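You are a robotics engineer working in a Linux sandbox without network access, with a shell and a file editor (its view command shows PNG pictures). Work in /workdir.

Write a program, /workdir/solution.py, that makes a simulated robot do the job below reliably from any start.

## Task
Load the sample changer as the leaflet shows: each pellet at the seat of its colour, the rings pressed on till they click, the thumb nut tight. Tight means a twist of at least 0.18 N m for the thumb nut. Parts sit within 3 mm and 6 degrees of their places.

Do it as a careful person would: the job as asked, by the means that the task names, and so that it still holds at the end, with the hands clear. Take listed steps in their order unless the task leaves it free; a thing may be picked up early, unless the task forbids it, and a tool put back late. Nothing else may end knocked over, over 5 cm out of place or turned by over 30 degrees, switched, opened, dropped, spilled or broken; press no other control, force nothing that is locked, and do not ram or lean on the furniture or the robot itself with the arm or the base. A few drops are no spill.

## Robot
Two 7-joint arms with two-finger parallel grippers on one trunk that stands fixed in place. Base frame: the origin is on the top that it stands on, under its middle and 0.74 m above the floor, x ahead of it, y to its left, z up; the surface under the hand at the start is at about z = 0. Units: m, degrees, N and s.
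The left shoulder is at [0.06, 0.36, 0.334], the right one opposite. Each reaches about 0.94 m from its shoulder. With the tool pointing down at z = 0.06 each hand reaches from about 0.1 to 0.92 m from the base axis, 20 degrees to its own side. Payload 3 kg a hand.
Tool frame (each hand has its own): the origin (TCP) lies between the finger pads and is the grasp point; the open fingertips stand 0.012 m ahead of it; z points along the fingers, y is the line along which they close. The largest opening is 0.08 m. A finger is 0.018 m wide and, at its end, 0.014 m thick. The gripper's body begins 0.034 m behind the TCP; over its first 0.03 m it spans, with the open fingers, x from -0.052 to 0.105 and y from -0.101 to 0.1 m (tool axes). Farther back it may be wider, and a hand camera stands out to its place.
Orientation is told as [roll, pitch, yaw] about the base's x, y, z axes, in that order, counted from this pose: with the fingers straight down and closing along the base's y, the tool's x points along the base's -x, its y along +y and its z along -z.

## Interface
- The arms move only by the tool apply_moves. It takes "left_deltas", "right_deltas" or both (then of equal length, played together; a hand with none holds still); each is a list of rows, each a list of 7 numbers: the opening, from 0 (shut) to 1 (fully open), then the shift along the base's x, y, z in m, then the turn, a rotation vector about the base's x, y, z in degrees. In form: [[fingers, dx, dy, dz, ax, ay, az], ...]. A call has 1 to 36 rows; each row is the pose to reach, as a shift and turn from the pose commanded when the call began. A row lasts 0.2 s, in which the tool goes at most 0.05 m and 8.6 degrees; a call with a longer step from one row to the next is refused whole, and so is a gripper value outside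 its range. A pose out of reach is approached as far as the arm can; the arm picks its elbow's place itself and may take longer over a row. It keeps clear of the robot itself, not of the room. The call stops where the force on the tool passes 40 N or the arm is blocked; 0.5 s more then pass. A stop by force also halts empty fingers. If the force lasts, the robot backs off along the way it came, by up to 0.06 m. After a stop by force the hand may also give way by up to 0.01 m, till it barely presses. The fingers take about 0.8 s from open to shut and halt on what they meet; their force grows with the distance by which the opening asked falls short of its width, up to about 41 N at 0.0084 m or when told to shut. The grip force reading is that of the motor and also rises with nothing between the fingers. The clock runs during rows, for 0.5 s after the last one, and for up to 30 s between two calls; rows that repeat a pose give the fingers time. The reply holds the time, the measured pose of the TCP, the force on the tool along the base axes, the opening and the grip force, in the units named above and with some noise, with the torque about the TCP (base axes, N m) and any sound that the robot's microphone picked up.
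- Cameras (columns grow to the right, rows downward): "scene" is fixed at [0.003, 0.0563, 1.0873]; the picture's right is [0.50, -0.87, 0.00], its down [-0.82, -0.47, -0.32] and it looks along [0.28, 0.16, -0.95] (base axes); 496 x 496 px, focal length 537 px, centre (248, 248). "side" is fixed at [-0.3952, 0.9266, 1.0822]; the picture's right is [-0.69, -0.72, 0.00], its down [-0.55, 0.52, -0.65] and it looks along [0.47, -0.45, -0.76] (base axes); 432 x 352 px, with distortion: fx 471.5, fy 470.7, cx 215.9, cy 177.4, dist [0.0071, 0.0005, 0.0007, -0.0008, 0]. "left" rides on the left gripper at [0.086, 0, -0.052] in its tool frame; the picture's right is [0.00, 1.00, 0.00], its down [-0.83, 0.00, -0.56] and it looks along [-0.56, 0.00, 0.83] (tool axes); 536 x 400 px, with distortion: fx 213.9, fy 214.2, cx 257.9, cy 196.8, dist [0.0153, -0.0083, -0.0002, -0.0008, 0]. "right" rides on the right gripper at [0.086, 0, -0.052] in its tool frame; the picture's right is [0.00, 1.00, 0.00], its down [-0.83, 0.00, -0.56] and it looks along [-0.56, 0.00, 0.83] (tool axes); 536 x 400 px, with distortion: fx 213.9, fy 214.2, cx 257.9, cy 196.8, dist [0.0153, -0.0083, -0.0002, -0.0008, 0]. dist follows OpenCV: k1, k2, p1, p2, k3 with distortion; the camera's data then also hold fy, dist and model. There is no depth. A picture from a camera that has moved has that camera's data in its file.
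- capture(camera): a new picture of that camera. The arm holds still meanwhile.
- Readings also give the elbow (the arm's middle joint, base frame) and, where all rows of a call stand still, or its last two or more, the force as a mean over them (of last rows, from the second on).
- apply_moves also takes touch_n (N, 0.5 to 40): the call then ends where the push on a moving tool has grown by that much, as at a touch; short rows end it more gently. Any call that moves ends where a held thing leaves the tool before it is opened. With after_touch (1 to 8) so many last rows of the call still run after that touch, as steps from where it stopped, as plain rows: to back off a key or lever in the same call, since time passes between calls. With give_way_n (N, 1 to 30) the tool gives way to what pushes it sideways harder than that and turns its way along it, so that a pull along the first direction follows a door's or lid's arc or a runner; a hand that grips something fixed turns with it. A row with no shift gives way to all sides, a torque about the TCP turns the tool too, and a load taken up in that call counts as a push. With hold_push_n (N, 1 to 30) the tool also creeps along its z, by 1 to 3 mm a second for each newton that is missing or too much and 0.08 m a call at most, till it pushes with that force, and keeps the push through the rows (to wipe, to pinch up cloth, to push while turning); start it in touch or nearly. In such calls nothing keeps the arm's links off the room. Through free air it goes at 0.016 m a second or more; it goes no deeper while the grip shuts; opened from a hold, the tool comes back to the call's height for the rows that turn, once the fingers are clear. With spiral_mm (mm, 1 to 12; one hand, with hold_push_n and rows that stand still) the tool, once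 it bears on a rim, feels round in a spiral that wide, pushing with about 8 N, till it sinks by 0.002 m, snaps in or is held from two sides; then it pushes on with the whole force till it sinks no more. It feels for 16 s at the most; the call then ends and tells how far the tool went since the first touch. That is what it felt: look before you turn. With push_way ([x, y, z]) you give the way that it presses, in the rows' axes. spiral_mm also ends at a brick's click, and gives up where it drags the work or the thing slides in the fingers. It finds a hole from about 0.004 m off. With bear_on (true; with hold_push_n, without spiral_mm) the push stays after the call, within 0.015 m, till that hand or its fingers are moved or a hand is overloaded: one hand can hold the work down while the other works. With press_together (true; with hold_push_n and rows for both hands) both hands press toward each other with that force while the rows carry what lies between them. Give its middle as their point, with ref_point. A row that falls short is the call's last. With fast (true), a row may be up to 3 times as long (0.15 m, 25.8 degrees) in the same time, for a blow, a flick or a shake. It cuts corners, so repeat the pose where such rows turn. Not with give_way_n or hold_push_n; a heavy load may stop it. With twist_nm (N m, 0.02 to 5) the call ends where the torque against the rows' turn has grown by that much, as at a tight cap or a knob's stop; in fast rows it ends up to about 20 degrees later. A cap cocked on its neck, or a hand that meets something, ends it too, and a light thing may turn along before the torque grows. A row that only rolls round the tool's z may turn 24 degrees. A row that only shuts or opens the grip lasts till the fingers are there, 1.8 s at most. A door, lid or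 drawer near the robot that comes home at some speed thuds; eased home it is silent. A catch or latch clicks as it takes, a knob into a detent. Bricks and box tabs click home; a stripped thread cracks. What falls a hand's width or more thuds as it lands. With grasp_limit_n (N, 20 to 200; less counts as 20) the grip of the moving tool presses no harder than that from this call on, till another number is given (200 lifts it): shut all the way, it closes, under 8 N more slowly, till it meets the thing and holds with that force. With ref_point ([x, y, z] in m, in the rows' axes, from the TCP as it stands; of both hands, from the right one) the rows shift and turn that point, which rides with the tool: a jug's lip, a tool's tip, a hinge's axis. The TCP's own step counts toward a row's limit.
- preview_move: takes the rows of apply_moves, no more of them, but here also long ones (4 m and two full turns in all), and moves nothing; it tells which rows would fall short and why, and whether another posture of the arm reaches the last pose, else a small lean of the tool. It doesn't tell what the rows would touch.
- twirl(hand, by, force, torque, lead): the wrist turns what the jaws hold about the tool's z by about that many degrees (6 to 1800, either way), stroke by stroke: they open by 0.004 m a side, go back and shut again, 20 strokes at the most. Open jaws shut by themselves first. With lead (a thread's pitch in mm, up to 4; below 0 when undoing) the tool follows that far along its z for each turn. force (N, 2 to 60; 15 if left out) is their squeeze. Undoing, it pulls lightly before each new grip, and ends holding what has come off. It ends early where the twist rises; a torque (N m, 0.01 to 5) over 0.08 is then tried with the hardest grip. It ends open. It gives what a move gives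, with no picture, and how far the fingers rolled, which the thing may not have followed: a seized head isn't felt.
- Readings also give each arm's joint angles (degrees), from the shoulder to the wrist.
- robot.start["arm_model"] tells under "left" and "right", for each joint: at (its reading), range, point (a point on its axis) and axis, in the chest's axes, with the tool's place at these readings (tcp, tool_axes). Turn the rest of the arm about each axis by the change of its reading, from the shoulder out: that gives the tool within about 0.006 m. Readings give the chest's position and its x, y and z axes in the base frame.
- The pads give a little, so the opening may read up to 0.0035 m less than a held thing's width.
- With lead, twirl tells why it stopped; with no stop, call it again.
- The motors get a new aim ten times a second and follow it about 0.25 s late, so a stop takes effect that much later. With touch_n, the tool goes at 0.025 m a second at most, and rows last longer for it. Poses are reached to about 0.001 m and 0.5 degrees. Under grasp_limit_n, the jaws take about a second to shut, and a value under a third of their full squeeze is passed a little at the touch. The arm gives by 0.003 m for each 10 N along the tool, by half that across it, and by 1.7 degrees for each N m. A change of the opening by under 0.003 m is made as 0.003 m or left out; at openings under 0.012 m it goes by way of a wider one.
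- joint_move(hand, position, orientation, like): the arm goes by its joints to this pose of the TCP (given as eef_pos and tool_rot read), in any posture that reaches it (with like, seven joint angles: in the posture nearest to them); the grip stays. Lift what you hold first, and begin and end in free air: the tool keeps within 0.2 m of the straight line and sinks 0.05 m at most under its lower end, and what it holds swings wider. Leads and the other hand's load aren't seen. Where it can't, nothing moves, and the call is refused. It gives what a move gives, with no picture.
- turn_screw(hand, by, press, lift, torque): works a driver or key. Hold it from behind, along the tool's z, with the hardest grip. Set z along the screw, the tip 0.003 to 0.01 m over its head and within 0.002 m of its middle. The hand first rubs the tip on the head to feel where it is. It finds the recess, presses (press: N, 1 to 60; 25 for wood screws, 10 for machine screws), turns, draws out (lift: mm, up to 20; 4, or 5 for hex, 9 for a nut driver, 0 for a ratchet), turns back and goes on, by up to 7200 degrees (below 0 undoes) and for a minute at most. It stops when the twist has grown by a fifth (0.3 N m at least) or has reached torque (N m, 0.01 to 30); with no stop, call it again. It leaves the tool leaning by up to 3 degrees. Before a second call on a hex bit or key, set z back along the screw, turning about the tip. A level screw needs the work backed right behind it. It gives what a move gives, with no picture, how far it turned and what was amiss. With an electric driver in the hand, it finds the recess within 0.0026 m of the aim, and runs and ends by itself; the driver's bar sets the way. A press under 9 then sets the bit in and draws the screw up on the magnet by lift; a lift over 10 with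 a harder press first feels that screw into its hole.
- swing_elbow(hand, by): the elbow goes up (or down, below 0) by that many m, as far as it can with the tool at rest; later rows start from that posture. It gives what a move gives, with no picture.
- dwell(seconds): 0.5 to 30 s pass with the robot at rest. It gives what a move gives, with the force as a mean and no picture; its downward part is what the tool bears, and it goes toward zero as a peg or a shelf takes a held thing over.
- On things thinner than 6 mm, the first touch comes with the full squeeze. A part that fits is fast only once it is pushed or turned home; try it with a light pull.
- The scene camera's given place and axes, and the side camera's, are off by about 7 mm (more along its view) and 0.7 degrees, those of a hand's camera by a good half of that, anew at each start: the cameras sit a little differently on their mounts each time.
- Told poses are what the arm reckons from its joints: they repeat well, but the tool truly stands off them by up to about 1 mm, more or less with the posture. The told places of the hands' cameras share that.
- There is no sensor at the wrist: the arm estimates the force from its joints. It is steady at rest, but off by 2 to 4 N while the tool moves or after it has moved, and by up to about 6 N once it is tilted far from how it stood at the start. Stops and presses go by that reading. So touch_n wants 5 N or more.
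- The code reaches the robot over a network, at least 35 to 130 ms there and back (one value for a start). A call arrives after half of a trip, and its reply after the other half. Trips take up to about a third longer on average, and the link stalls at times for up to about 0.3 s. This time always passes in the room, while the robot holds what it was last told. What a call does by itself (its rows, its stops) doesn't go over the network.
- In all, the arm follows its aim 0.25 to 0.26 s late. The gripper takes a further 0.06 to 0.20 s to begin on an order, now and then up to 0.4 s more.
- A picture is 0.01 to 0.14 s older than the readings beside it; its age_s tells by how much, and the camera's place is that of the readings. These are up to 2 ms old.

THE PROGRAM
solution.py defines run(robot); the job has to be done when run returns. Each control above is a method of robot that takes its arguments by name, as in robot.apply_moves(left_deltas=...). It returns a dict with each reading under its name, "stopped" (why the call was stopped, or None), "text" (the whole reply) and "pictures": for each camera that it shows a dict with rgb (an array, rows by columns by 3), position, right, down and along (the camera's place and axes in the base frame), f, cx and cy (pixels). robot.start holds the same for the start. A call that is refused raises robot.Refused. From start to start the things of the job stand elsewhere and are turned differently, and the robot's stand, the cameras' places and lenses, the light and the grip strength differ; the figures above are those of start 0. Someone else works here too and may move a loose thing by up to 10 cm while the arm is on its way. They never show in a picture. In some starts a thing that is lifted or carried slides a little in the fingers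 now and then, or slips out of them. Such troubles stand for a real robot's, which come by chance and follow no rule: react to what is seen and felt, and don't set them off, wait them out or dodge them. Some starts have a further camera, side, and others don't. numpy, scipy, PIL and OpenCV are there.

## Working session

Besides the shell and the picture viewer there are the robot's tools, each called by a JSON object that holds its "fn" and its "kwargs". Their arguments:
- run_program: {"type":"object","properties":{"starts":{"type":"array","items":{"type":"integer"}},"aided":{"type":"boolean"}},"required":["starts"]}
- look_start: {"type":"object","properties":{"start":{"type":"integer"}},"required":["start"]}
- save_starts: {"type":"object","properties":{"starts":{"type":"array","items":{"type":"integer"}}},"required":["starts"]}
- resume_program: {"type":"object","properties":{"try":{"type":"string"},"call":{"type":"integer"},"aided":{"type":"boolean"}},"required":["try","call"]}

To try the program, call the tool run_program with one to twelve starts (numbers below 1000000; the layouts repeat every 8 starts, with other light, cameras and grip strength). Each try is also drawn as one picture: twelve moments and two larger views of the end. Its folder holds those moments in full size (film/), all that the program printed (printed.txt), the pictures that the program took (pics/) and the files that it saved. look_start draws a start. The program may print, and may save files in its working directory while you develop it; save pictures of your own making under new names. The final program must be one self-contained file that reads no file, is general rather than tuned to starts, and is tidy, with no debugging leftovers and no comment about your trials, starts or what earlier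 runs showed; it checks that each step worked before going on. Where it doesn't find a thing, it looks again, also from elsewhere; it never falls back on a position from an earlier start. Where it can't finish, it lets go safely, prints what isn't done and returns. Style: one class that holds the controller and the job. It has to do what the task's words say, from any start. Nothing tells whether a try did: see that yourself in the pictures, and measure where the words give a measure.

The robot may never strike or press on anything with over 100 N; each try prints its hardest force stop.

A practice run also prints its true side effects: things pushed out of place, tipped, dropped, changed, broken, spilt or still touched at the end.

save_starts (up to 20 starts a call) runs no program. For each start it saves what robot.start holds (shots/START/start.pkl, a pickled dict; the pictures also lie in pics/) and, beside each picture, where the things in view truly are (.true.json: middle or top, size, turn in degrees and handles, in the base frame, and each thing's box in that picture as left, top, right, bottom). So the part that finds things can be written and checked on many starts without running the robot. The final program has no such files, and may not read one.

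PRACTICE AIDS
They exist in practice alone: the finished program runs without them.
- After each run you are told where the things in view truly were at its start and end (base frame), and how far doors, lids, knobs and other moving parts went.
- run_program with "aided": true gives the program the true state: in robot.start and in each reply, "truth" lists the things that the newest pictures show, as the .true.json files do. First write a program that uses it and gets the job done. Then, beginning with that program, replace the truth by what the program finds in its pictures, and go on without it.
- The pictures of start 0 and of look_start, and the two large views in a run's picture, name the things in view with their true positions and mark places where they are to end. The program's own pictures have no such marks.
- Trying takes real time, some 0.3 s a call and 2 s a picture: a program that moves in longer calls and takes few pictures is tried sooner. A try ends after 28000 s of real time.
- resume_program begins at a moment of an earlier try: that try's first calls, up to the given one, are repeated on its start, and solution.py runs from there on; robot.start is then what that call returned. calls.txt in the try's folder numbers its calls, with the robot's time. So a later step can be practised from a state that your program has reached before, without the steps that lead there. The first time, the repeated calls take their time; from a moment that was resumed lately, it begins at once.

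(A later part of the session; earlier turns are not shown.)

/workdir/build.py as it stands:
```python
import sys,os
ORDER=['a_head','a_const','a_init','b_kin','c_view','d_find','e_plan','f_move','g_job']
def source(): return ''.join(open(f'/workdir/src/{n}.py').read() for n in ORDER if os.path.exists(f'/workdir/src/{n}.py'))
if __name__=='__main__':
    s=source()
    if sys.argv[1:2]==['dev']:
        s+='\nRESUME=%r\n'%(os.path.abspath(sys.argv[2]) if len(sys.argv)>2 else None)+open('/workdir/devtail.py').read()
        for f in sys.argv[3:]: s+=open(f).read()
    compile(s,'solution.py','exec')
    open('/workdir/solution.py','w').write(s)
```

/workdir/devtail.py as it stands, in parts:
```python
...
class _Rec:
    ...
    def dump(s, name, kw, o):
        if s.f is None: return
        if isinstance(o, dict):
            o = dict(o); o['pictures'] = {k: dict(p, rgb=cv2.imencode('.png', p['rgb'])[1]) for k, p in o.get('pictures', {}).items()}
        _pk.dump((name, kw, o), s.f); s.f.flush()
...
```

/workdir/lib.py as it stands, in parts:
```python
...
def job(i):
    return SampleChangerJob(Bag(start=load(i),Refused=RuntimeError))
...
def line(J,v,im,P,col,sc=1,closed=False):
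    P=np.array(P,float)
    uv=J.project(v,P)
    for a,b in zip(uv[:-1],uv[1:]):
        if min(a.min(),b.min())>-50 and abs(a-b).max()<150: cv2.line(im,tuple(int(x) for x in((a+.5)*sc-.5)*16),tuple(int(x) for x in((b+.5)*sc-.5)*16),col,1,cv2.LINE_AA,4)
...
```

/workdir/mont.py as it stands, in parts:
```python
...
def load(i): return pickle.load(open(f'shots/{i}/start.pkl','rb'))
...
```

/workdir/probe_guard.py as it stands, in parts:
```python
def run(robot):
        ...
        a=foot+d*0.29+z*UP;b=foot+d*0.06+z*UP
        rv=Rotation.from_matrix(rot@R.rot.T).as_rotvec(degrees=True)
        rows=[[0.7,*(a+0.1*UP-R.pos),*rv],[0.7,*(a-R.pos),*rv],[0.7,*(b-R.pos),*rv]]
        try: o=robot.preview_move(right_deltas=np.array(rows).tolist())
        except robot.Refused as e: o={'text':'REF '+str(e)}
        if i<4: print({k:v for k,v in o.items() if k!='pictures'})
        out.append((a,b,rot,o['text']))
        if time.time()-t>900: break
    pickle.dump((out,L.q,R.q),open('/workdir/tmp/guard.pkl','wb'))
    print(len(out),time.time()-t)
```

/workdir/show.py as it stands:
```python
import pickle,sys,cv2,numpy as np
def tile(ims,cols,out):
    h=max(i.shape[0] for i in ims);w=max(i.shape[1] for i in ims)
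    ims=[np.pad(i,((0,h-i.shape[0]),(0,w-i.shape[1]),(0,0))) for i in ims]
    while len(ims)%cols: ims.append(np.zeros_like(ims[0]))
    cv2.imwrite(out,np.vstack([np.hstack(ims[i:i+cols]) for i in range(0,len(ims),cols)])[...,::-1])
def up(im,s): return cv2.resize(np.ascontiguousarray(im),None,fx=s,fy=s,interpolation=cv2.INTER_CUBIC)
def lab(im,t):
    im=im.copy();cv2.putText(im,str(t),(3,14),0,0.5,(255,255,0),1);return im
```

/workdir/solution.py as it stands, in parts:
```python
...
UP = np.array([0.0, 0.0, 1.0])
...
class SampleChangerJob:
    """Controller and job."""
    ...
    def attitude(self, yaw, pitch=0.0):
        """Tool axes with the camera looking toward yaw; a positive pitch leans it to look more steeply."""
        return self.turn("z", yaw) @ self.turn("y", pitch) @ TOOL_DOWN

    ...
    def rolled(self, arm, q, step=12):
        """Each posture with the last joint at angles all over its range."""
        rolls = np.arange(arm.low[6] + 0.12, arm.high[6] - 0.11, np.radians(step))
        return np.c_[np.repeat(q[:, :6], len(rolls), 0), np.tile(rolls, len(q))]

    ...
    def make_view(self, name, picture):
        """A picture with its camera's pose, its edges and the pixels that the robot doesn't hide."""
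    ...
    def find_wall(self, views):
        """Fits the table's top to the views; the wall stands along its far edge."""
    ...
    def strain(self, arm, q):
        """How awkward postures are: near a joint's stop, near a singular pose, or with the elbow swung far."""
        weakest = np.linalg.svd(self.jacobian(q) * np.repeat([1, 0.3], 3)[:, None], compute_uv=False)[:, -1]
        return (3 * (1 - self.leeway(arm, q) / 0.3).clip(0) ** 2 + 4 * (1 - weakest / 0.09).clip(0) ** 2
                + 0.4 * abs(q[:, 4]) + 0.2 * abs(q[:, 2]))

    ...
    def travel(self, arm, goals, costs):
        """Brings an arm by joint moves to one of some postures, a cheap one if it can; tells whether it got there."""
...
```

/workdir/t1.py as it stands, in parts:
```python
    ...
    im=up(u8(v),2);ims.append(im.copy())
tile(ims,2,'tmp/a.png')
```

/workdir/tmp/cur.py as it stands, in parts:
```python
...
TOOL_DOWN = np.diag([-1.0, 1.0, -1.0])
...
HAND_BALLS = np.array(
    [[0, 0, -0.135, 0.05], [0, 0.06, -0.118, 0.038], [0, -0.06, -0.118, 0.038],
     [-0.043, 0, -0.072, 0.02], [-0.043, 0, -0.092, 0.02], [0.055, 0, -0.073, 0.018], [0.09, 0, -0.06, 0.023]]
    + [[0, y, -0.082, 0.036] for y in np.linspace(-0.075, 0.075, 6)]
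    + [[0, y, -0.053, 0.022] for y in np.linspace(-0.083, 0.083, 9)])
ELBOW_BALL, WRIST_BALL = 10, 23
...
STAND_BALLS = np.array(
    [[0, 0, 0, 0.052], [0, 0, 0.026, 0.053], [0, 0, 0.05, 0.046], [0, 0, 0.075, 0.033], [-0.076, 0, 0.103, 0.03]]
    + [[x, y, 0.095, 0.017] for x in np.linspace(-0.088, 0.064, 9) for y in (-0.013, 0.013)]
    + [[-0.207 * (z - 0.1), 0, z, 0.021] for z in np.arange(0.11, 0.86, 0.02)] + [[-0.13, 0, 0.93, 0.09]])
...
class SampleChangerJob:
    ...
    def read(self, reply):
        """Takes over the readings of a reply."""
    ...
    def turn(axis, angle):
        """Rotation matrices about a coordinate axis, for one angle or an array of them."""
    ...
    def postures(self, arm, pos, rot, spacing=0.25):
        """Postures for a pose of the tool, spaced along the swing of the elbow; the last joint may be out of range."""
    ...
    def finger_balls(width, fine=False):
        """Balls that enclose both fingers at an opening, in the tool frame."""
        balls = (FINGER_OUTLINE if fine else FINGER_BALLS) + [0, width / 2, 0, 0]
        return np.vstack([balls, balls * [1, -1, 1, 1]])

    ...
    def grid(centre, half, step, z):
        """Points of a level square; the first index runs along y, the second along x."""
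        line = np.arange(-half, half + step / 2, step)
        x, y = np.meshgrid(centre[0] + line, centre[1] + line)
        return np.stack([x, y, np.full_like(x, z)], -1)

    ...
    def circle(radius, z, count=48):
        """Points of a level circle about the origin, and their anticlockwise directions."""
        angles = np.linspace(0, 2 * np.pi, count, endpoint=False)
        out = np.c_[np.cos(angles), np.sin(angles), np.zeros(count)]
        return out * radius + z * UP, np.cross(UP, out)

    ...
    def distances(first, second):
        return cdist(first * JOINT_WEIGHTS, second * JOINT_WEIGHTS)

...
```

```bash
cd /workdir; cat > t5.py <<'EOF'
from rp import *
from collections import Counter
out,Lq,Rq=pickle.load(open('tmp/guard.pkl','rb'))
J=job(2);L=J.arms['left']
print(Counter(re.sub(r'[\d.]+ (m|deg)','#',t)[:150] for *_,t in out).most_common(12))
S=[]
for a,b,rot,t in out:
    m=re.match(r"right hand would fall short: row 3 \(row 3: the arm would meet the (robot's body|other arm); short by ([\d.]+) m and ([\d.]+) deg",t)
    if m and float(m[3])<1:
        p=b+(a-b)/np.linalg.norm(a-b)*float(m[2]);S.append((p,rot,m[1]=="robot's body"))
pickle.dump(S,open('tmp/guardS.pkl','wb'))
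H=np.vstack([HAND_BALLS,J.finger_balls(.056)])
import matplotlib;matplotlib.use('Agg');import matplotlib.pyplot as plt
fig,ax=plt.subplots(2,3,figsize=(16,10))
G=[]
for p,rot,body in S:
    c=p+H[:,:3]@rot.T;d=cdist(c,L.foot[:,:3])-L.foot[:,3]-H[:,3:];i,j=np.unravel_index(d.argmin(),d.shape)
    u=(np.r_[L.shoulder[:2],p[2]]-p);dist=np.linalg.norm(u);u=u/dist
    yaw=np.arctan2(-rot[0,1],rot[1,1]);lv=J.turn('z',yaw)@TOOL_DOWN;ul=u@lv
    lean=np.degrees(np.arctan2(rot[:,2]@lv[:,0],-rot[2,2]))
    G.append((d.min(),i,j,np.degrees(np.arctan2(ul[1],ul[0])),dist,lean,p[2],body))
G=np.array(G)
ax[0,0].scatter(G[:,3],G[:,0],c=G[:,5],cmap='jet');ax[0,1].scatter(G[:,1],G[:,0],c=G[:,7]);ax[0,2].scatter(G[:,6],G[:,0],c=G[:,7])
m=abs(G[:,5])<1
ax[1,0].scatter(G[m,3],G[m,4],c=G[m,6],cmap='jet');ax[1,1].scatter(G[:,2],G[:,0],c=G[:,7]);ax[1,2].scatter(G[:,3],G[:,4],c=G[:,5],cmap='jet')
for a in ax.ravel(): a.grid()
plt.tight_layout();plt.savefig('tmp/a.png',dpi=80)
EOF
python t5.py
```

```text
[("right hand would fall short: row 3 (row 3: the arm would meet the robot's body; short by # and #rees; no clear posture reaches the last pose from here", 179), ('right hand would fall short: row 3 (row 3: the arm would meet the other arm; short by # and #rees; no clear posture reaches the last pose from here)', 145), ("right hand would fall short: row 1, 2, 3 (row 1: the arm would meet the robot's body; short by # and #rees; no clear posture reaches the last pose fro", 48), ("right hand would fall short: row 2, 3 (row 2: the arm would meet the robot's body; short by # and #rees; no clear posture reaches the last pose from h", 23), ('right hand would fall short: row 1, 2, 3 (row 1: the arm would meet the other arm; short by # and #rees; no clear posture reaches the last pose from h', 12), ('right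 hand would fall short: row 2, 3 (row 2: the arm would meet the other arm; short by # and #rees; no clear posture reaches the last pose from here', 4), ('right hand would fall short: row 3 (row 3: joint 1, 2 at its end (1 is at the shoulder); short by # and #rees; no clear posture reaches the last pose ', 3), ('right hand would fall short: row 1, 2, 3 (row 1: joint 6 at its end (1 is at the shoulder); short by # and #rees; no clear posture reaches the last po', 1), ('right hand would fall short: row 1, 2, 3 (row 1: the arm is stretched; short by # and #rees; no clear posture reaches the last pose from here)', 1), ('right hand would fall short: row 1, 3 (row 1: the arm would meet the other arm; short by # and #rees; no clear posture reaches the last pose from here', 1), ('right hand would fall short: row 2, 3 (row 2: joint 7 at its end (1 is at the shoulder); short by # and #rees; no clear posture reaches the last pose ', 1), ('right hand would fall short: row 2, 3 (row 2: joint 1, 7 at its end (1 is at the shoulder); short by # and #rees; no clear posture reaches the last po', 1)]Traceback (most recent call last):
  File "/workdir/t5.py", line 13, in <module>
    import matplotlib;matplotlib.use('Agg');import matplotlib.pyplot as plt
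    ^^^^^^^^^^^^^^^^^
ModuleNotFoundError: No module named 'matplotlib'
```

View /workdir/tmp/a.png

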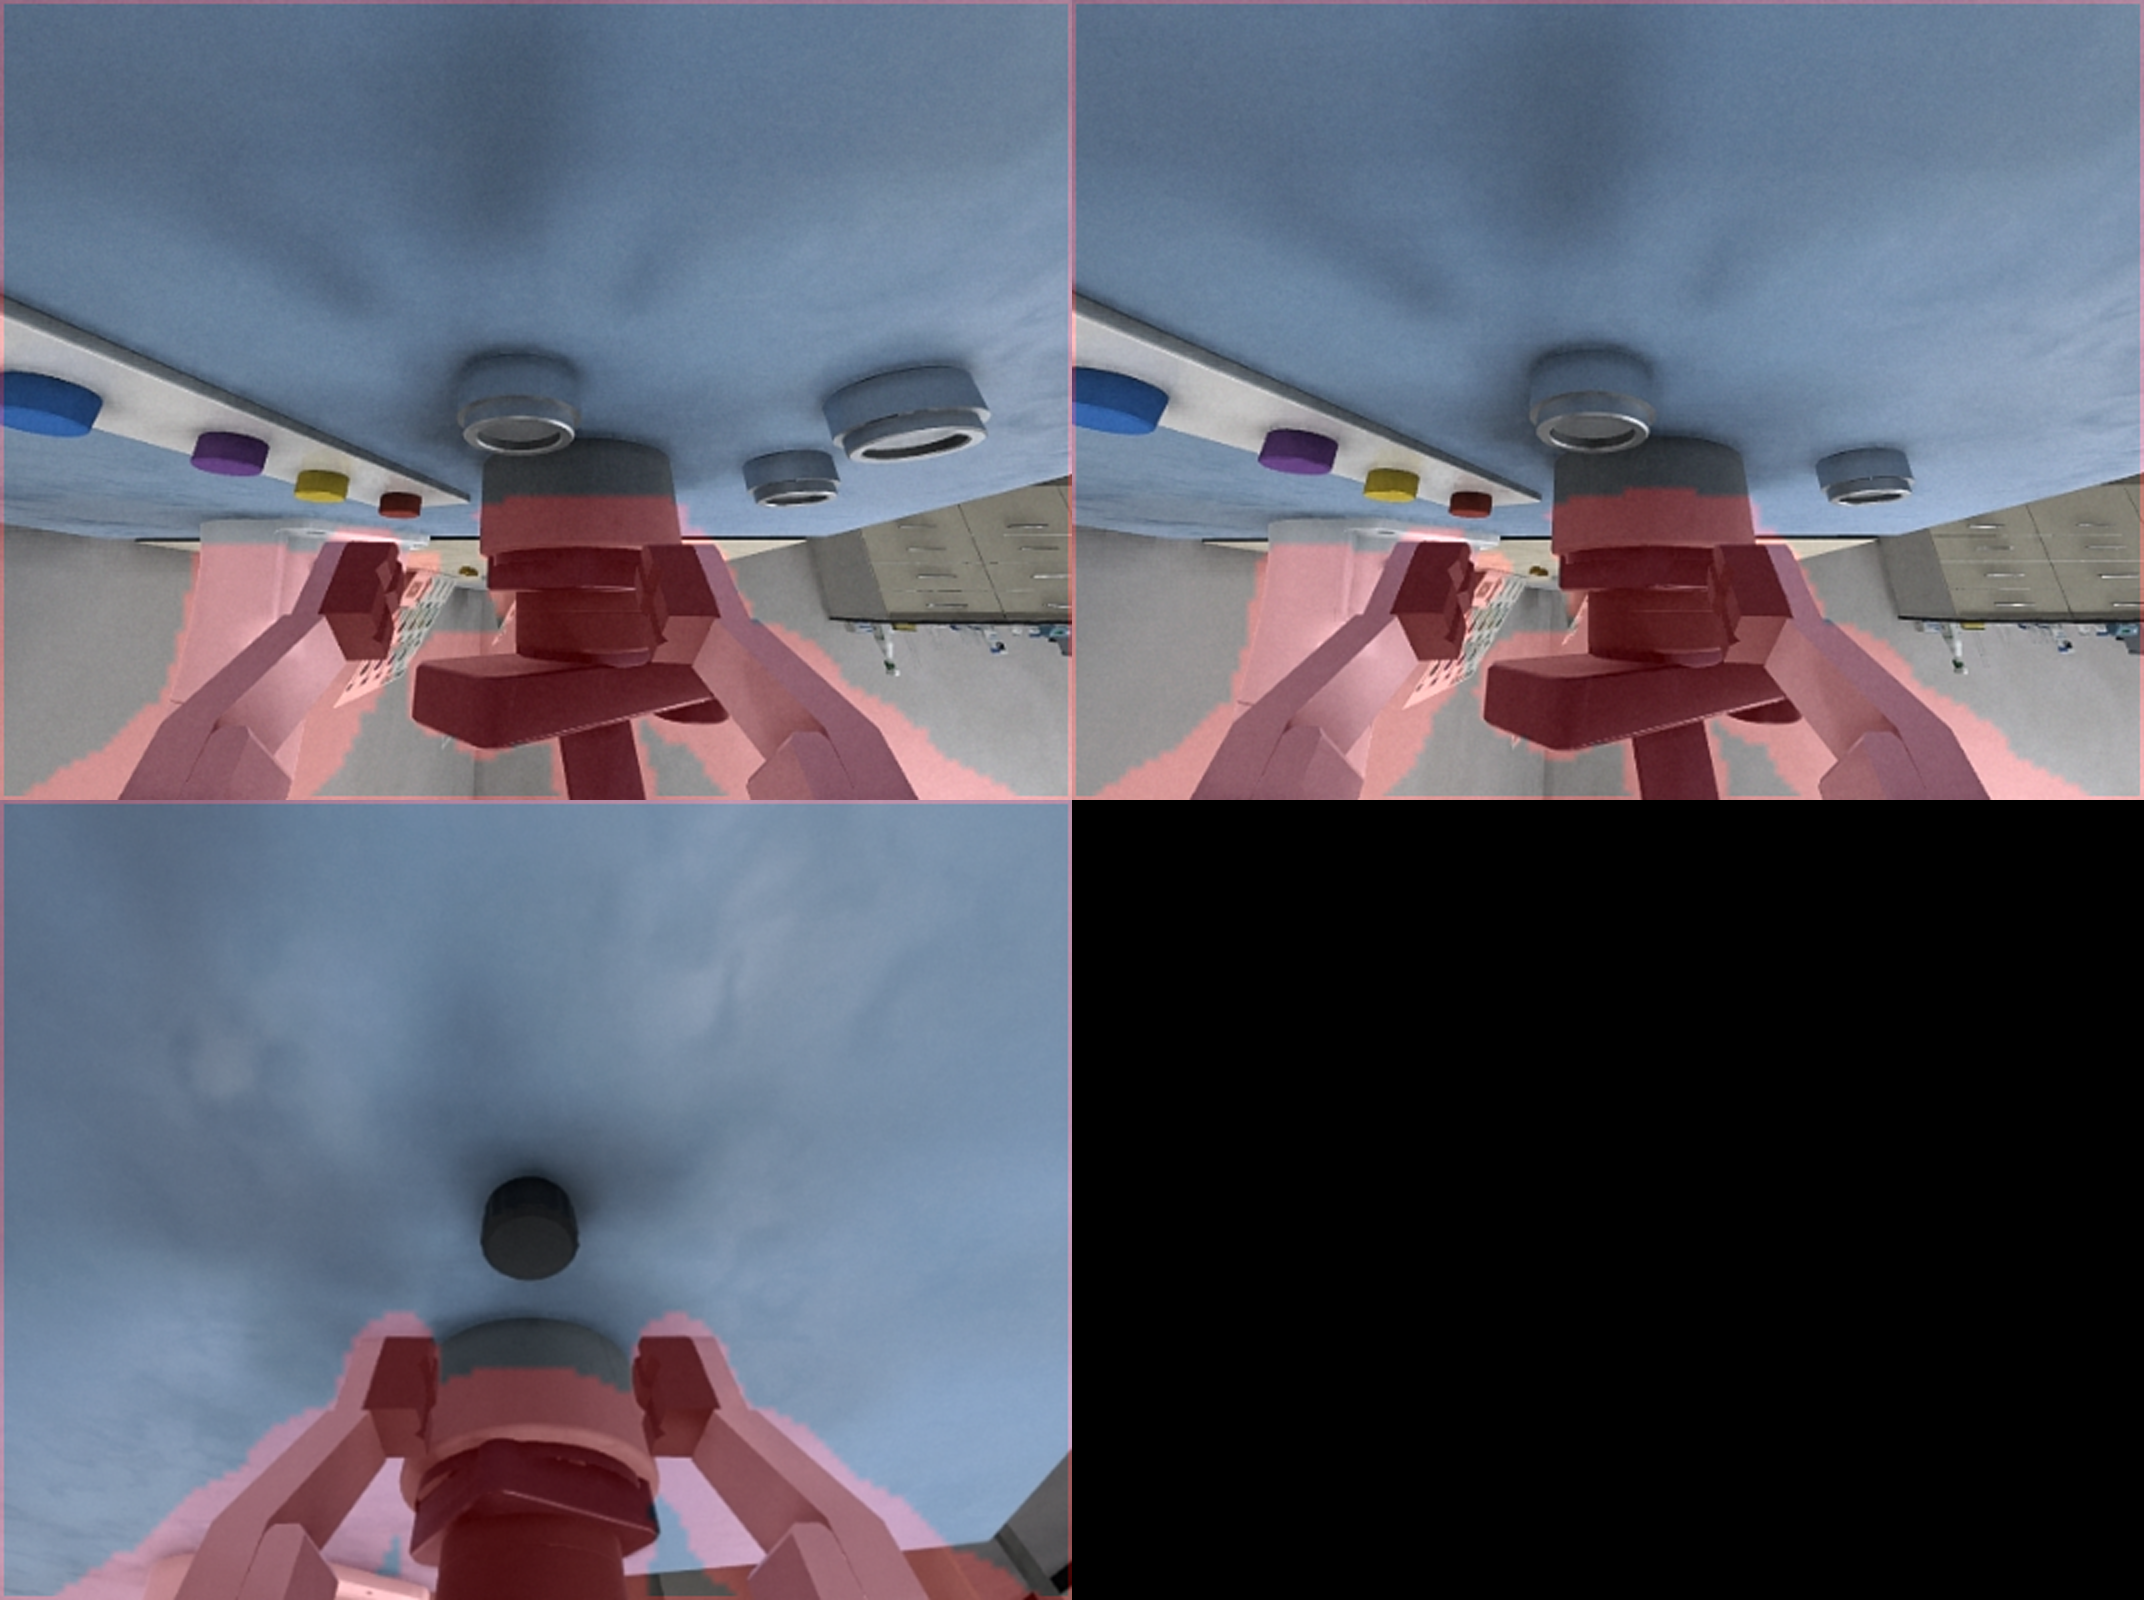

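```bash
cd /workdir; cat >> show.py <<'EOF'
def scatter(x,y,c=None,t='',w=420,h=300):
    x=np.array(x,float);y=np.array(y,float);im=np.full((h,w,3),255,np.uint8)
    c=np.zeros(len(x)) if c is None else np.array(c,float)
    col=cv2.applyColorMap(((c-c.min())/(np.ptp(c)+1e-9)*255).astype(np.uint8)[:,None],cv2.COLORMAP_JET)[:,0,::-1]
    X=lambda v:int(45+(v-x.min())/(np.ptp(x)+1e-9)*(w-55));Y=lambda v:int(h-20-(v-y.min())/(np.ptp(y)+1e-9)*(h-40))
    for v in np.linspace(x.min(),x.max(),7): cv2.line(im,(X(v),15),(X(v),h-18),(220,)*3);cv2.putText(im,'%.3g'%v,(X(v)-14,h-4),0,.35,(0,0,0))
    for v in np.linspace(y.min(),y.max(),7): cv2.line(im,(40,Y(v)),(w,Y(v)),(220,)*3);cv2.putText(im,'%.3g'%v,(0,Y(v)+3),0,.35,(0,0,0))
    for a,b,k in zip(x,y,col): cv2.circle(im,(X(a),Y(b)),2,tuple(int(v) for v in k),-1)
    cv2.putText(im,t+' c[%.3g,%.3g]'%(c.min(),c.max()),(50,12),0,.4,(0,0,0));return im
EOF
python - <<'EOF'
s=open('t5.py').read()
s=s.replace("import matplotlib;matplotlib.use('Agg');import matplotlib.pyplot as plt\nfig,ax=plt.subplots(2,3,figsize=(16,10))\n","from show import scatter\n").replace("print(Counter","(Counter")
s=s[:s.index("ax[0,0]")]+'''m=abs(G[:,5])<1
tile([scatter(G[:,3],G[:,0],G[:,5],'gap v dir, lean'),scatter(G[:,1],G[:,0],G[:,7],'gap v handball'),scatter(G[:,6],G[:,0],G[:,7],'gap v z'),
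scatter(G[m,3],G[m,4],G[m,6],'dist v dir upright, z'),scatter(G[:,2],G[:,0],G[:,7],'gap v football'),scatter(G[:,3],G[:,4],G[:,5],'dist v dir, lean')],3,'tmp/a.png')
'''
open('t5.py','w').write(s)
EOF
python t5.py
```

```text
(no output)
```

View /workdir/tmp/a.png

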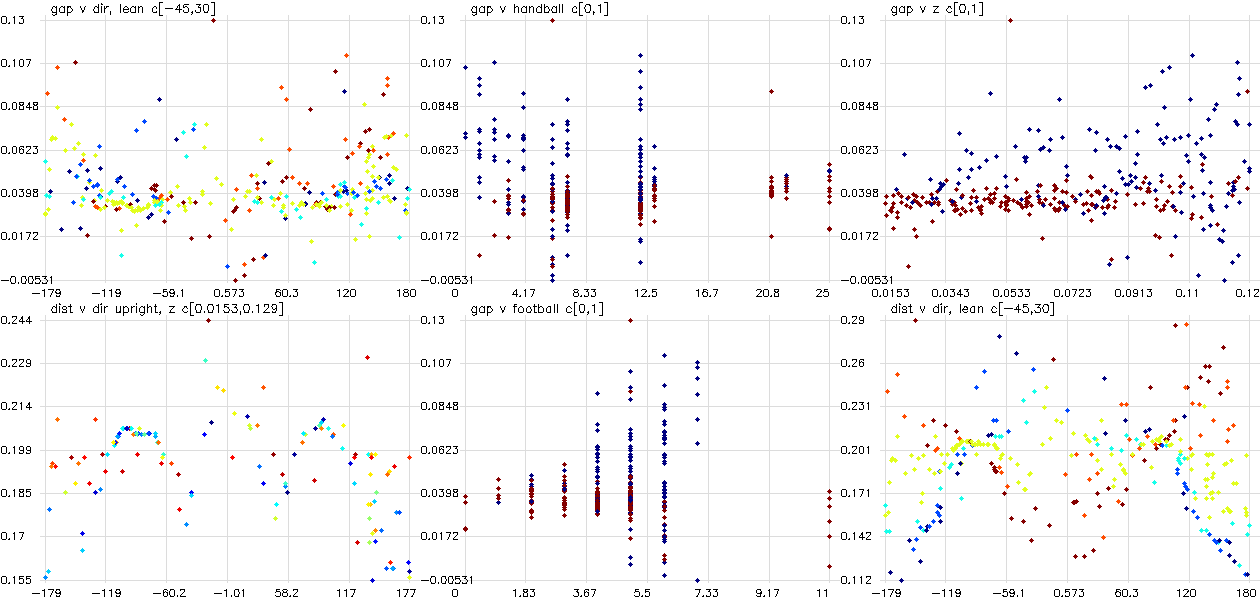

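```bash
cd /workdir; cat > t6.py <<'EOF'
from rp import *
from show import scatter
out,Lq,Rq=pickle.load(open('tmp/guard.pkl','rb'));S=pickle.load(open('tmp/guardS.pkl','rb'))
J=job(2);L=J.arms['left'];R=J.arms['right'];L.q=Lq
oc,orr=J.body(L,Lq[None],.08);O=np.c_[oc[0],orr]
G=[]
for p,rot,body in S:
    q=J.postures(R,p,rot,0.1)
    if not len(q): continue
    q=q[[(J.distances(q[:,:7]*[1,1,1,1,1,1,0],Rq[None]*[1,1,1,1,1,1,0])).argmin()]]
    c,r=J.body(R,q,.056)
    def g(B,lo=ELBOW_BALL):
        d=cdist(c[0,lo:],B[:,:3])-B[:,3]-r[lo:,None];i,j=np.unravel_index(d.argmin(),d.shape);return d.min(),i+lo,j
    G.append((*g(L.foot[L.foot[:,2]<.15]),*g(O),*g(STAND_BALLS),body,p[2]))
G=np.array(G);b=G[:,9]>0
tile([scatter(G[b,1],G[b,0],G[b,2],'body: foot gap v ball'),scatter(G[b,3],G[b,0],G[b,6].clip(0,.06),'body: foot gap v other gap, stand'),scatter(G[b,6],G[b,0],G[b,7],'body foot gap v stand gap'),
scatter(G[~b,4],G[~b,3],G[~b,5],'arm: gap v ball, oball'),scatter(G[~b,5],G[~b,3],G[~b,4],'arm: gap v oball'),scatter(G[~b,0],G[~b,3],G[~b,4],'arm: gap v footgap')],3,'tmp/a.png')
EOF
python t6.py
```

```text
(no output)
```

View /workdir/tmp/a.png

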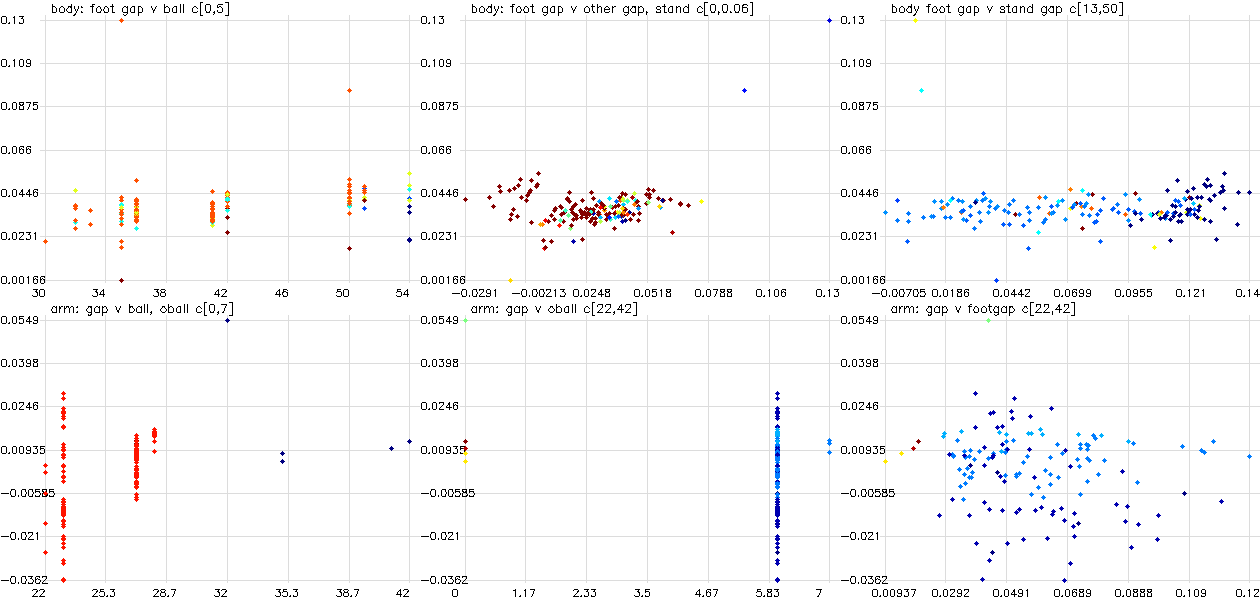

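```bash
cd /workdir; cat > t7.py <<'EOF'
from rp import *
S=pickle.load(open('tmp/guardS.pkl','rb'))
d=np.array([np.hypot(p[0]-.06,p[1]-.36) for p,r,b in S if b]);print(np.sort(np.round(d*1e3)).astype(int))
EOF
python t7.py; sed -n 20,100p src/b_kin.py; cat t_plan.py | head -40
```

```text
[112 116 116 117 122 125 125 129 132 132 133 139 139 139 139 140 143 143 145 145 146 146 146 146 148 149 151 152 152 152 154 155 155 156 156 156 158 158 159 159 161 161 164 165 165 166 166 171 171
 171 172 174 174 174 174 176 176 178 181 184 184 185 185 185 185 185 186 186 186 186 187 188 188 188 188 189 189 189 191 192 192 194 194 194 195 195 195 197 197 198 198 198 198 200 201 201 201 202
 202 202 202 202 202 202 202 202 204 204 204 204 204 204 204 204 205 205 205 205 205 205 205 205 205 205 205 205 205 205 205 205 205 205 205 205 205 205 207 207 207 207 207 207 207 207 207 207 207
 207 207 208 208 208 208 208 209 209 209 209 210 210 210 211 211 211 212 212 212 214 214 214 214 215 218 221 221 221 224 228 263]
    def links(self, q):
        """Rotation and shift of each link from the stretched pose, for postures q (n by 7)."""
        rot, shift = np.tile(np.eye(3), (len(q), 1, 1)), np.zeros((len(q), 3))
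        rots, shifts = [], []
        for i, axis in enumerate(JOINT_AXES):
            turned = rot @ self.turn(axis, q[:, i])
            shift = shift + (rot - turned) @ JOINT_POINTS[i]
            rot = turned
            rots.append(rot)
            shifts.append(shift)
        return np.stack(rots, 1), np.stack(shifts, 1)

    def tool_pose(self, arm, q):
        rots, shifts = self.links(q)
        pos = (rots[:, 6] @ TOOL_POINT + shifts[:, 6]) * arm.mirror + arm.shoulder
        return pos, rots[:, 6] * np.outer(arm.mirror, arm.mirror)

    def postures(self, arm, pos, rot, spacing=0.25):
        """Postures for a pose of the tool, spaced along the swing of the elbow; the last joint may be out of range."""
        q7 = np.radians(np.arange(-180, 180, 0.5))
        rot6 = (rot * np.outer(arm.mirror, arm.mirror)) @ self.turn("z", -q7)
        wrist = (pos - arm.shoulder) * arm.mirror - rot6 @ (TOOL_POINT - JOINT_POINTS[5])
        a, b, c = ELBOW_OFFSET, UPPER_ARM, FOREARM
        bend = ((wrist ** 2).sum(1) - 2 * a * a - b * b - c * c) / (2 * np.hypot(b * c - a * a, a * (b + c)))
        q4 = np.arctan2(a * (b + c), b * c - a * a) + np.arccos(bend.clip(-1, 1))
        u, v = a * np.cos(q4) - b * np.sin(q4) - a, a * np.sin(q4) + b * np.cos(q4) + c
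        local = np.einsum("nji,nj->ni", rot6, wrist)
        sine = -local[:, 1] / u
        first = np.arcsin(sine.clip(-1, 1))
        found = []
        for q5 in (first, np.pi - first):
            q6 = np.arctan2(u * np.cos(q5), v) - np.arctan2(local[:, 0], local[:, 2])
            rot3 = rot6 @ self.turn("y", -q6) @ self.turn("z", -q5) @ self.turn("y", -q4)
            for side in (1, -1):
                found.append(np.c_[np.arctan2(side * rot3[:, 1, 2], side * rot3[:, 0, 2]),
                                   side * np.arccos(rot3[:, 2, 2].clip(-1, 1)),
                                   np.arctan2(side * rot3[:, 2, 1], -side * rot3[:, 2, 0]), q4, q5, q6, q7])
        q = (np.vstack(found) - arm.low) % (2 * np.pi) + arm.low
        q = q[np.tile((abs(bend) < 1) & (abs(sine) < 1), 4) & (self.leeway(arm, q, 6) > 0.04)]
        q = q[np.argsort(abs(np.sin(q[:, 4] / 2)))]
        kept = []
        while len(q):
            kept.append(q[0])
            q = q[abs(q - q[0])[:, :6].max(1) > spacing]
        return np.reshape(kept, (-1, 7))

    @staticmethod
    def leeway(arm, q, joints=7):
        """The least angle by which a joint can still turn."""
        return np.minimum(q - arm.low, arm.high - q)[:, :joints].min(1)

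    def rolled(self, arm, q, step=12):
        """Each posture with the last joint at angles all over its range."""
        rolls = np.arange(arm.low[6] + 0.12, arm.high[6] - 0.11, np.radians(step))
        return np.c_[np.repeat(q[:, :6], len(rolls), 0), np.tile(rolls, len(q))]

    def jacobian(self, q):
        rots, shifts = self.links(q)
        axes = np.stack([rots[:, i, :, "xyz".index(axis)] for i, axis in enumerate(JOINT_AXES)], 1)
        points = np.einsum("nijk,ik->nij", rots, JOINT_POINTS) + shifts
        tip = rots[:, 6] @ TOOL_POINT + shifts[:, 6]
        return np.concatenate([np.cross(axes, tip[:, None] - points), axes], 2).transpose(0, 2, 1)

    def follow(self, arm, q, shift, steps=4):
        """The postures that the least joint motion leads to while the tool is shifted in a straight line."""
        twist = np.zeros((len(q), 6, 1))
        twist[:, :3, 0] = shift * arm.mirror / steps
        for _ in range(steps):
            jac = self.jacobian(q)
            gram = jac @ jac.transpose(0, 2, 1) + 1e-5 * np.eye(6)
            q = q + (jac.transpose(0, 2, 1) @ np.linalg.solve(gram, twist))[..., 0]
        return q

    def balls(self, arm, q):
        """Centres and radii of the balls that enclose an arm and its gripper, without the fingers."""
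        rots, shifts = self.links(q)
        link = np.r_[ARM_BALLS[:, 0].astype(int), np.full(len(HAND_BALLS), 6)]
        local = np.vstack([ARM_BALLS[:, 1:4], HAND_BALLS[:, :3] + TOOL_POINT])
        centres = np.einsum("nbjk,bk->nbj", rots[:, link], local) + shifts[:, link]
        return centres * arm.mirror + arm.shoulder, np.r_[ARM_BALLS[:, 4], HAND_BALLS[:, 3]]

from lib import *
import os
GT=pickle.load(open('tmp/gt.pkl','rb'))
def world(i):
    f=f'tmp/w{i}.pkl';J=job(i)
    if not os.path.exists(f):
        V=start_views(J)+log_views(J,f'009_start{i}');J.find_wall(V);J.find_leaflet(V)
        J.changer=[s for s in (J.spot_changer(v) for v in V if v.name in HANDS) if s][0];J.changer.pose[3]=0
        pickle.dump((J.table,J.leaflet,J.changer,J.cells),open(f,'wb'))
    J.table,J.leaflet,J.changer,J.cells=pickle.load(open(f,'rb'));J.seen=np.ones(len(J.cells))
    J.parts=[Bag(kind=k,colour=c or 'x',foot=np.r_[p,CARD_TOP*(k=='pellet')],error=.002,missed=0,score=.2) for k,c,p in GT[i%8]]
    return J
if __name__=='__main__':
  for i in RUNS:
    J=world(i);t=time.time();print('--',i)
    def f(a): return '%.1f'%a.cost[0] if len(a.cost) else '-'
    for kind in('cup','pellet','ring','spacer','cover','nut'):
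        sh=SHAPES[kind];grip=np.array([0,0,-sh.grasp,0]);held=Bag(kind=kind,grip=grip)
        s=kind+' pick '+' '.join('/'.join(f(J.approaches(a,p.foot,grip,2*sh.radius+.014,.055,without=p)) for a in J.arms.values()) for p in J.parts if p.kind==kind)
        C=J.seat_centres(J.changer.pose) if kind in('cup','pellet','ring') else [np.r_[J.changer.pose[:2],0]]
        s+='  place '+' '.join('/'.join(f(J.approaches(a,c+sh.rest*UP,grip,2*sh.radius+.008,.038 if len(C)>1 else STUD_TOP+.03-sh.rest,held)) for a in J.arms.values()) for c in C)
        for k in (range(5) if len(C)>1 else [5]): J.sites[k].append(kind)
        print(s)
    print(round(time.time()-t,1))
```

```bash
cd /workdir; cat > probe_guard.py <<'EOF'

def run(robot):
    import pickle,time
    J=SampleChangerJob(robot)
    pictures = robot.start["pictures"]
    views = [J.make_view(name, picture) for name, picture in pictures.items()]
    J.find_wall(views)
    L,R=J.arms['left'],J.arms['right']
    def to(arm,pos,yaw,mid=True):
        q=J.postures(arm,np.array(pos),J.attitude(np.radians(yaw)));q=J.rolled(arm,q)
        c=J.strain(arm,q)+abs(q[:,6]-(arm.low[6]+arm.high[6])/2)
        print('travel',J.travel(arm,q,c),arm.pos,np.degrees(arm.q))
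    rng=np.random.default_rng(2);out=[]
    H=np.vstack([HAND_BALLS,J.finger_balls(.056)])
    def probe(arm,tag,B,centre,margin,phis,n):
        k=0
        while k<n:
            phi=np.radians(rng.uniform(*phis));z=rng.choice([0.018,0.018,0.018,0.05,0.065,0.1])
            lean=np.radians(rng.choice([0,0,-15,15,-30,30,-45,-45]))
            d=np.array([np.cos(phi),np.sin(phi),0])
            face=rng.uniform(-np.pi,np.pi) if rng.random()<.4 else rng.normal(0,.45)+(np.pi if lean>=0 else 0)
            yaw=phi+face
            rot=J.attitude(yaw,-lean)
            if (H[:,:3]@rot[2]+z-H[:,3]).min()<-0.003: continue
            rs=np.arange(.3,.02,-.002)
            gap=np.array([(cdist(centre+d*r+z*UP+H[:,:3]@rot.T,B[:,:3])-B[:,3]-H[:,3:]).min() for r in rs])
            r=rs[np.argmax(gap<margin)]
            rv=Rotation.from_matrix(rot@arm.rot.T).as_rotvec(degrees=True)
            if np.linalg.norm(rv)>160: continue
            a=centre+d*(r+.022)+z*UP;b=centre+d*(r-.026)+z*UP
            rows=[[0.7,*(a+0.05*UP+d*.07-arm.pos),*rv],[0.7,*(a-arm.pos),*rv],[0.7,*(b-arm.pos),*rv]]
            try: o=robot.preview_move(**{arm.name+'_deltas':np.array(rows).tolist()})
            except robot.Refused as e: o={'text':'REF '+str(e)}
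            out.append((tag,a,b,rot,o['text'],L.q.copy(),R.q.copy(),lean));k+=1
    low=L.foot[L.foot[:,2]<.15];c=np.array([.06,.36,0])
    to(L,[0.55,0.5,0.45],0)
    to(R,[0.3,0.1,0.33],0)
    probe(R,'ofoot',low,c,.04,(-85,-5),450)
    to(R,[0.28,-0.1,0.33],0)
    probe(R,'stand',STAND_BALLS,np.zeros(3),.008,(-120,40),250)
    to(R,[0.4,-0.4,0.4],0)
    to(L,[0.4,0.36,0.3],0)
    probe(L,'foot',low,c,.04,(-70,70),250)
    pickle.dump(out,open('/workdir/tmp/guard2.pkl','wb'))
EOF
python - <<'EOF'
import build
open('solution.py','w').write(build.source()+open('probe_guard.py').read())
EOF
```

```text
(no output)
```

{"fn": "run_program", "kwargs": {"starts": [2]}}

```text
start 2: the program ran to its end; ended at 113 s after 962 calls; force stops 3, the hardest at 45 N; side effects: none; picture: runs/017_start2/film.png
truly, at the start (base frame, m): sample changer middle [0.345, 0.223, 0.046], turned -144.0 degrees; sample cup middle [0.279, 0.385, 0.01], turned -133.0 degrees; blue pellet middle [0.555, 0.409, 0.012], turned -142.0 degrees; sample cup middle [0.351, 0.442, 0.01], turned -100.0 degrees; red pellet middle [0.685, 0.52, 0.012], turned -142.0 degrees; sample cup middle [0.458, 0.541, 0.01], turned -124.0 degrees; green pellet middle [0.505, 0.38, 0.012], turned -142.0 degrees; sample cup middle [0.469, 0.46, 0.01], turned -114.0 degrees; yellow pellet middle [0.645, 0.479, 0.012], turned -142.0 degrees; sample cup middle [0.548, 0.665, 0.01], turned -141.0 degrees; purple pellet middle [0.595, 0.45, 0.012], turned -142.0 degrees; white spacer middle [0.283, 0.095, 0.017], turned -148.0 degrees; dust cover middle [0.176, -0.028, 0.009], turned -135.0 degrees; snap ring middle [0.148, 0.212, 0.008], turned 163.0 degrees; snap ring middle [0.228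, 0.133, 0.008], turned 149.0 degrees; snap ring middle [0.096, 0.124, 0.008], turned 114.0 degrees
truly, at the end (base frame, m): sample changer middle [0.345, 0.223, 0.046], turned -144.0 degrees; sample cup middle [0.279, 0.385, 0.01], turned -133.0 degrees; blue pellet middle [0.555, 0.409, 0.012], turned -142.0 degrees; sample cup middle [0.351, 0.442, 0.01], turned -100.0 degrees; red pellet middle [0.685, 0.52, 0.012], turned -142.0 degrees; sample cup middle [0.458, 0.541, 0.01], turned -124.0 degrees; green pellet middle [0.505, 0.38, 0.012], turned -142.0 degrees; sample cup middle [0.469, 0.46, 0.01], turned -114.0 degrees; yellow pellet middle [0.645, 0.479, 0.012], turned -142.0 degrees; sample cup middle [0.548, 0.665, 0.01], turned -141.0 degrees; purple pellet middle [0.595, 0.45, 0.012], turned -142.0 degrees; white spacer middle [0.283, 0.095, 0.017], turned -148.0 degrees; dust cover middle [0.176, -0.028, 0.009], turned -135.0 degrees; snap ring middle [0.148, 0.212, 0.008], turned 163.0 degrees; snap ring middle [0.228, 0.133, 0.008], turned 149.0 degrees; snap ring middle [0.096, 0.124, 0.008], turned 114.0 degrees
travel True [0.5507 0.4999 0.4501] [-19.1  -9.6   2.9 112.    0.5  77.4 -46.3]
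travel True [0.2999 0.1003 0.3297] [ 53.2  -4.8   9.2 124.6   0.7  60.  -46.5]
travel True [ 0.2799 -0.0999  0.33  ] [ 48.9 -37.7   0.9 154.3   0.5  63.4 -46.8]
travel False [ 0.3683 -0.3223  0.4168] [ 55.  -59.1 -33.3 145.6 -28.1  87.3 -42.7]
travel True [0.3994 0.3602 0.2998] [  0.4 -36.1  -0.5 157.8  -0.3  58.1 -45.8]
```

```bash
cd /workdir; grep -v preview runs/017_start2/calls.txt | cut -c1-330
```

```text
1 1.9 s joint_move
2 3.3 s joint_move
3 6.3 s joint_move
454 52.5 s joint_move
705 79.7 s joint_move
706 80.8 s joint_move
707 82.2 s joint_move
708 83.5 s joint_move
709 85.0 s joint_move
710 85.9 s joint_move
711 87.4 s joint_move
712 88.8 s joint_move
```

View /workdir/runs/017_start2/film.png

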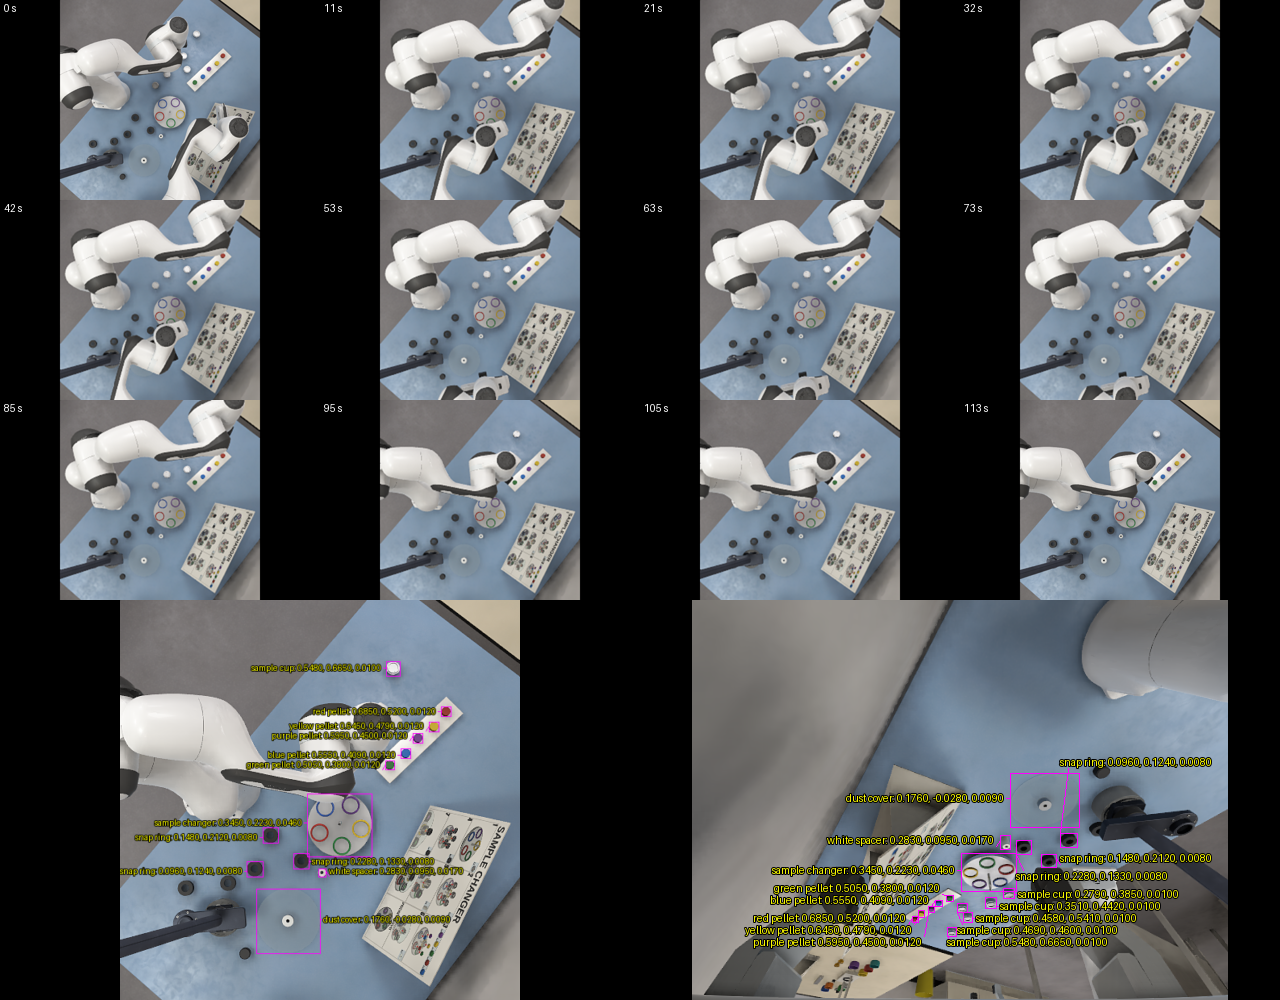

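```bash
cd /workdir; cat > t8.py <<'EOF'
from rp import *
from show import scatter
from collections import Counter
out=pickle.load(open('tmp/guard2.pkl','rb'))
J=job(2);L=J.arms['left'];H=np.vstack([HAND_BALLS,J.finger_balls(.056)])
print(Counter((o[0],re.sub(r'[\d.]+ (m|deg)','#',o[4])[24:85]) for o in out).most_common(14))
S=[]
for tag,a,b,rot,t,Lq,Rq,lean in out:
    m=re.search(r"short: row 3 \(row 3: the arm would meet the (robot's body); short by ([\d.]+) m and ([\d.]+) deg",t)
    if m and float(m[3])<1: S.append((tag,b+(a-b)/np.linalg.norm(a-b)*float(m[2]),rot,lean))
pickle.dump(S,open('tmp/guardS2.pkl','wb'))
ims=[]
for tag in('ofoot','foot','stand'):
    B=STAND_BALLS if tag=='stand' else L.foot[L.foot[:,2]<.15];G=[]
    for t,p,rot,lean in S:
        if t!=tag: continue
        c=p+H[:,:3]@rot.T;d=cdist(c,B[:,:3])-B[:,3]-H[:,3:];i,j=np.unravel_index(d.argmin(),d.shape)
        v=c[i]-B[0,:3];G.append((d.min()*1e3,i,j,np.degrees(np.arctan2(v[1],v[0])),c[i,2],np.degrees(lean)))
    G=np.array(G);print(tag,len(G))
    ims+=[scatter(G[:,1],G[:,0],G[:,4],tag+' gap v ball, z'),scatter(G[:,4],G[:,0],G[:,1],'gap v z, ball'),scatter(G[:,3],G[:,0],G[:,4],'gap v phi, z')]
tile(ims,3,'tmp/a.png')
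EOF
python t8.py
```

```text
[(('ofoot', "ort: row 3 (row 3: the arm would meet the robot's body; short"), 282), (('stand', ''), 117), (('ofoot', 'ort: row 3 (row 3: the arm would meet the other arm; short by'), 114), (('foot', "rt: row 3 (row 3: the arm would meet the robot's body; short "), 82), (('stand', 'ort: row 1, 2, 3 (row 1: joint 2, 4 at its end (1 is at the s'), 70), (('foot', 'rt: row 3 (row 3: joint 4 at its end (1 is at the shoulder); '), 44), (('foot', 'rt: row 2, 3 (row 2: joint 4 at its end (1 is at the shoulder'), 24), (('stand', "ort: row 3 (row 3: the arm would meet the robot's body; short"), 22), (('stand', "ort: row 1, 2, 3 (row 1: the arm would meet the robot's body;"), 22), (('foot', "rt: row 2, 3 (row 2: the arm would meet the robot's body; sho"), 19), (('foot', 'rt: row 1, 2, 3 (row 1: joint 2, 4 at its end (1 is at the sh'), 18), (('foot', 'rt: row 1, 2, 3 (row 1: joint 4, 7 at its end (1 is at the sh'), 15), (('ofoot', 'ort: row 2, 3 (row 2: the arm would meet the other arm; short'), 13), (('foot', 'rt: row 2, 3 (row 2: joint 4, 7 at its end (1 is at the shoul'), 11)]
ofoot 282
foot 82
stand 22
```

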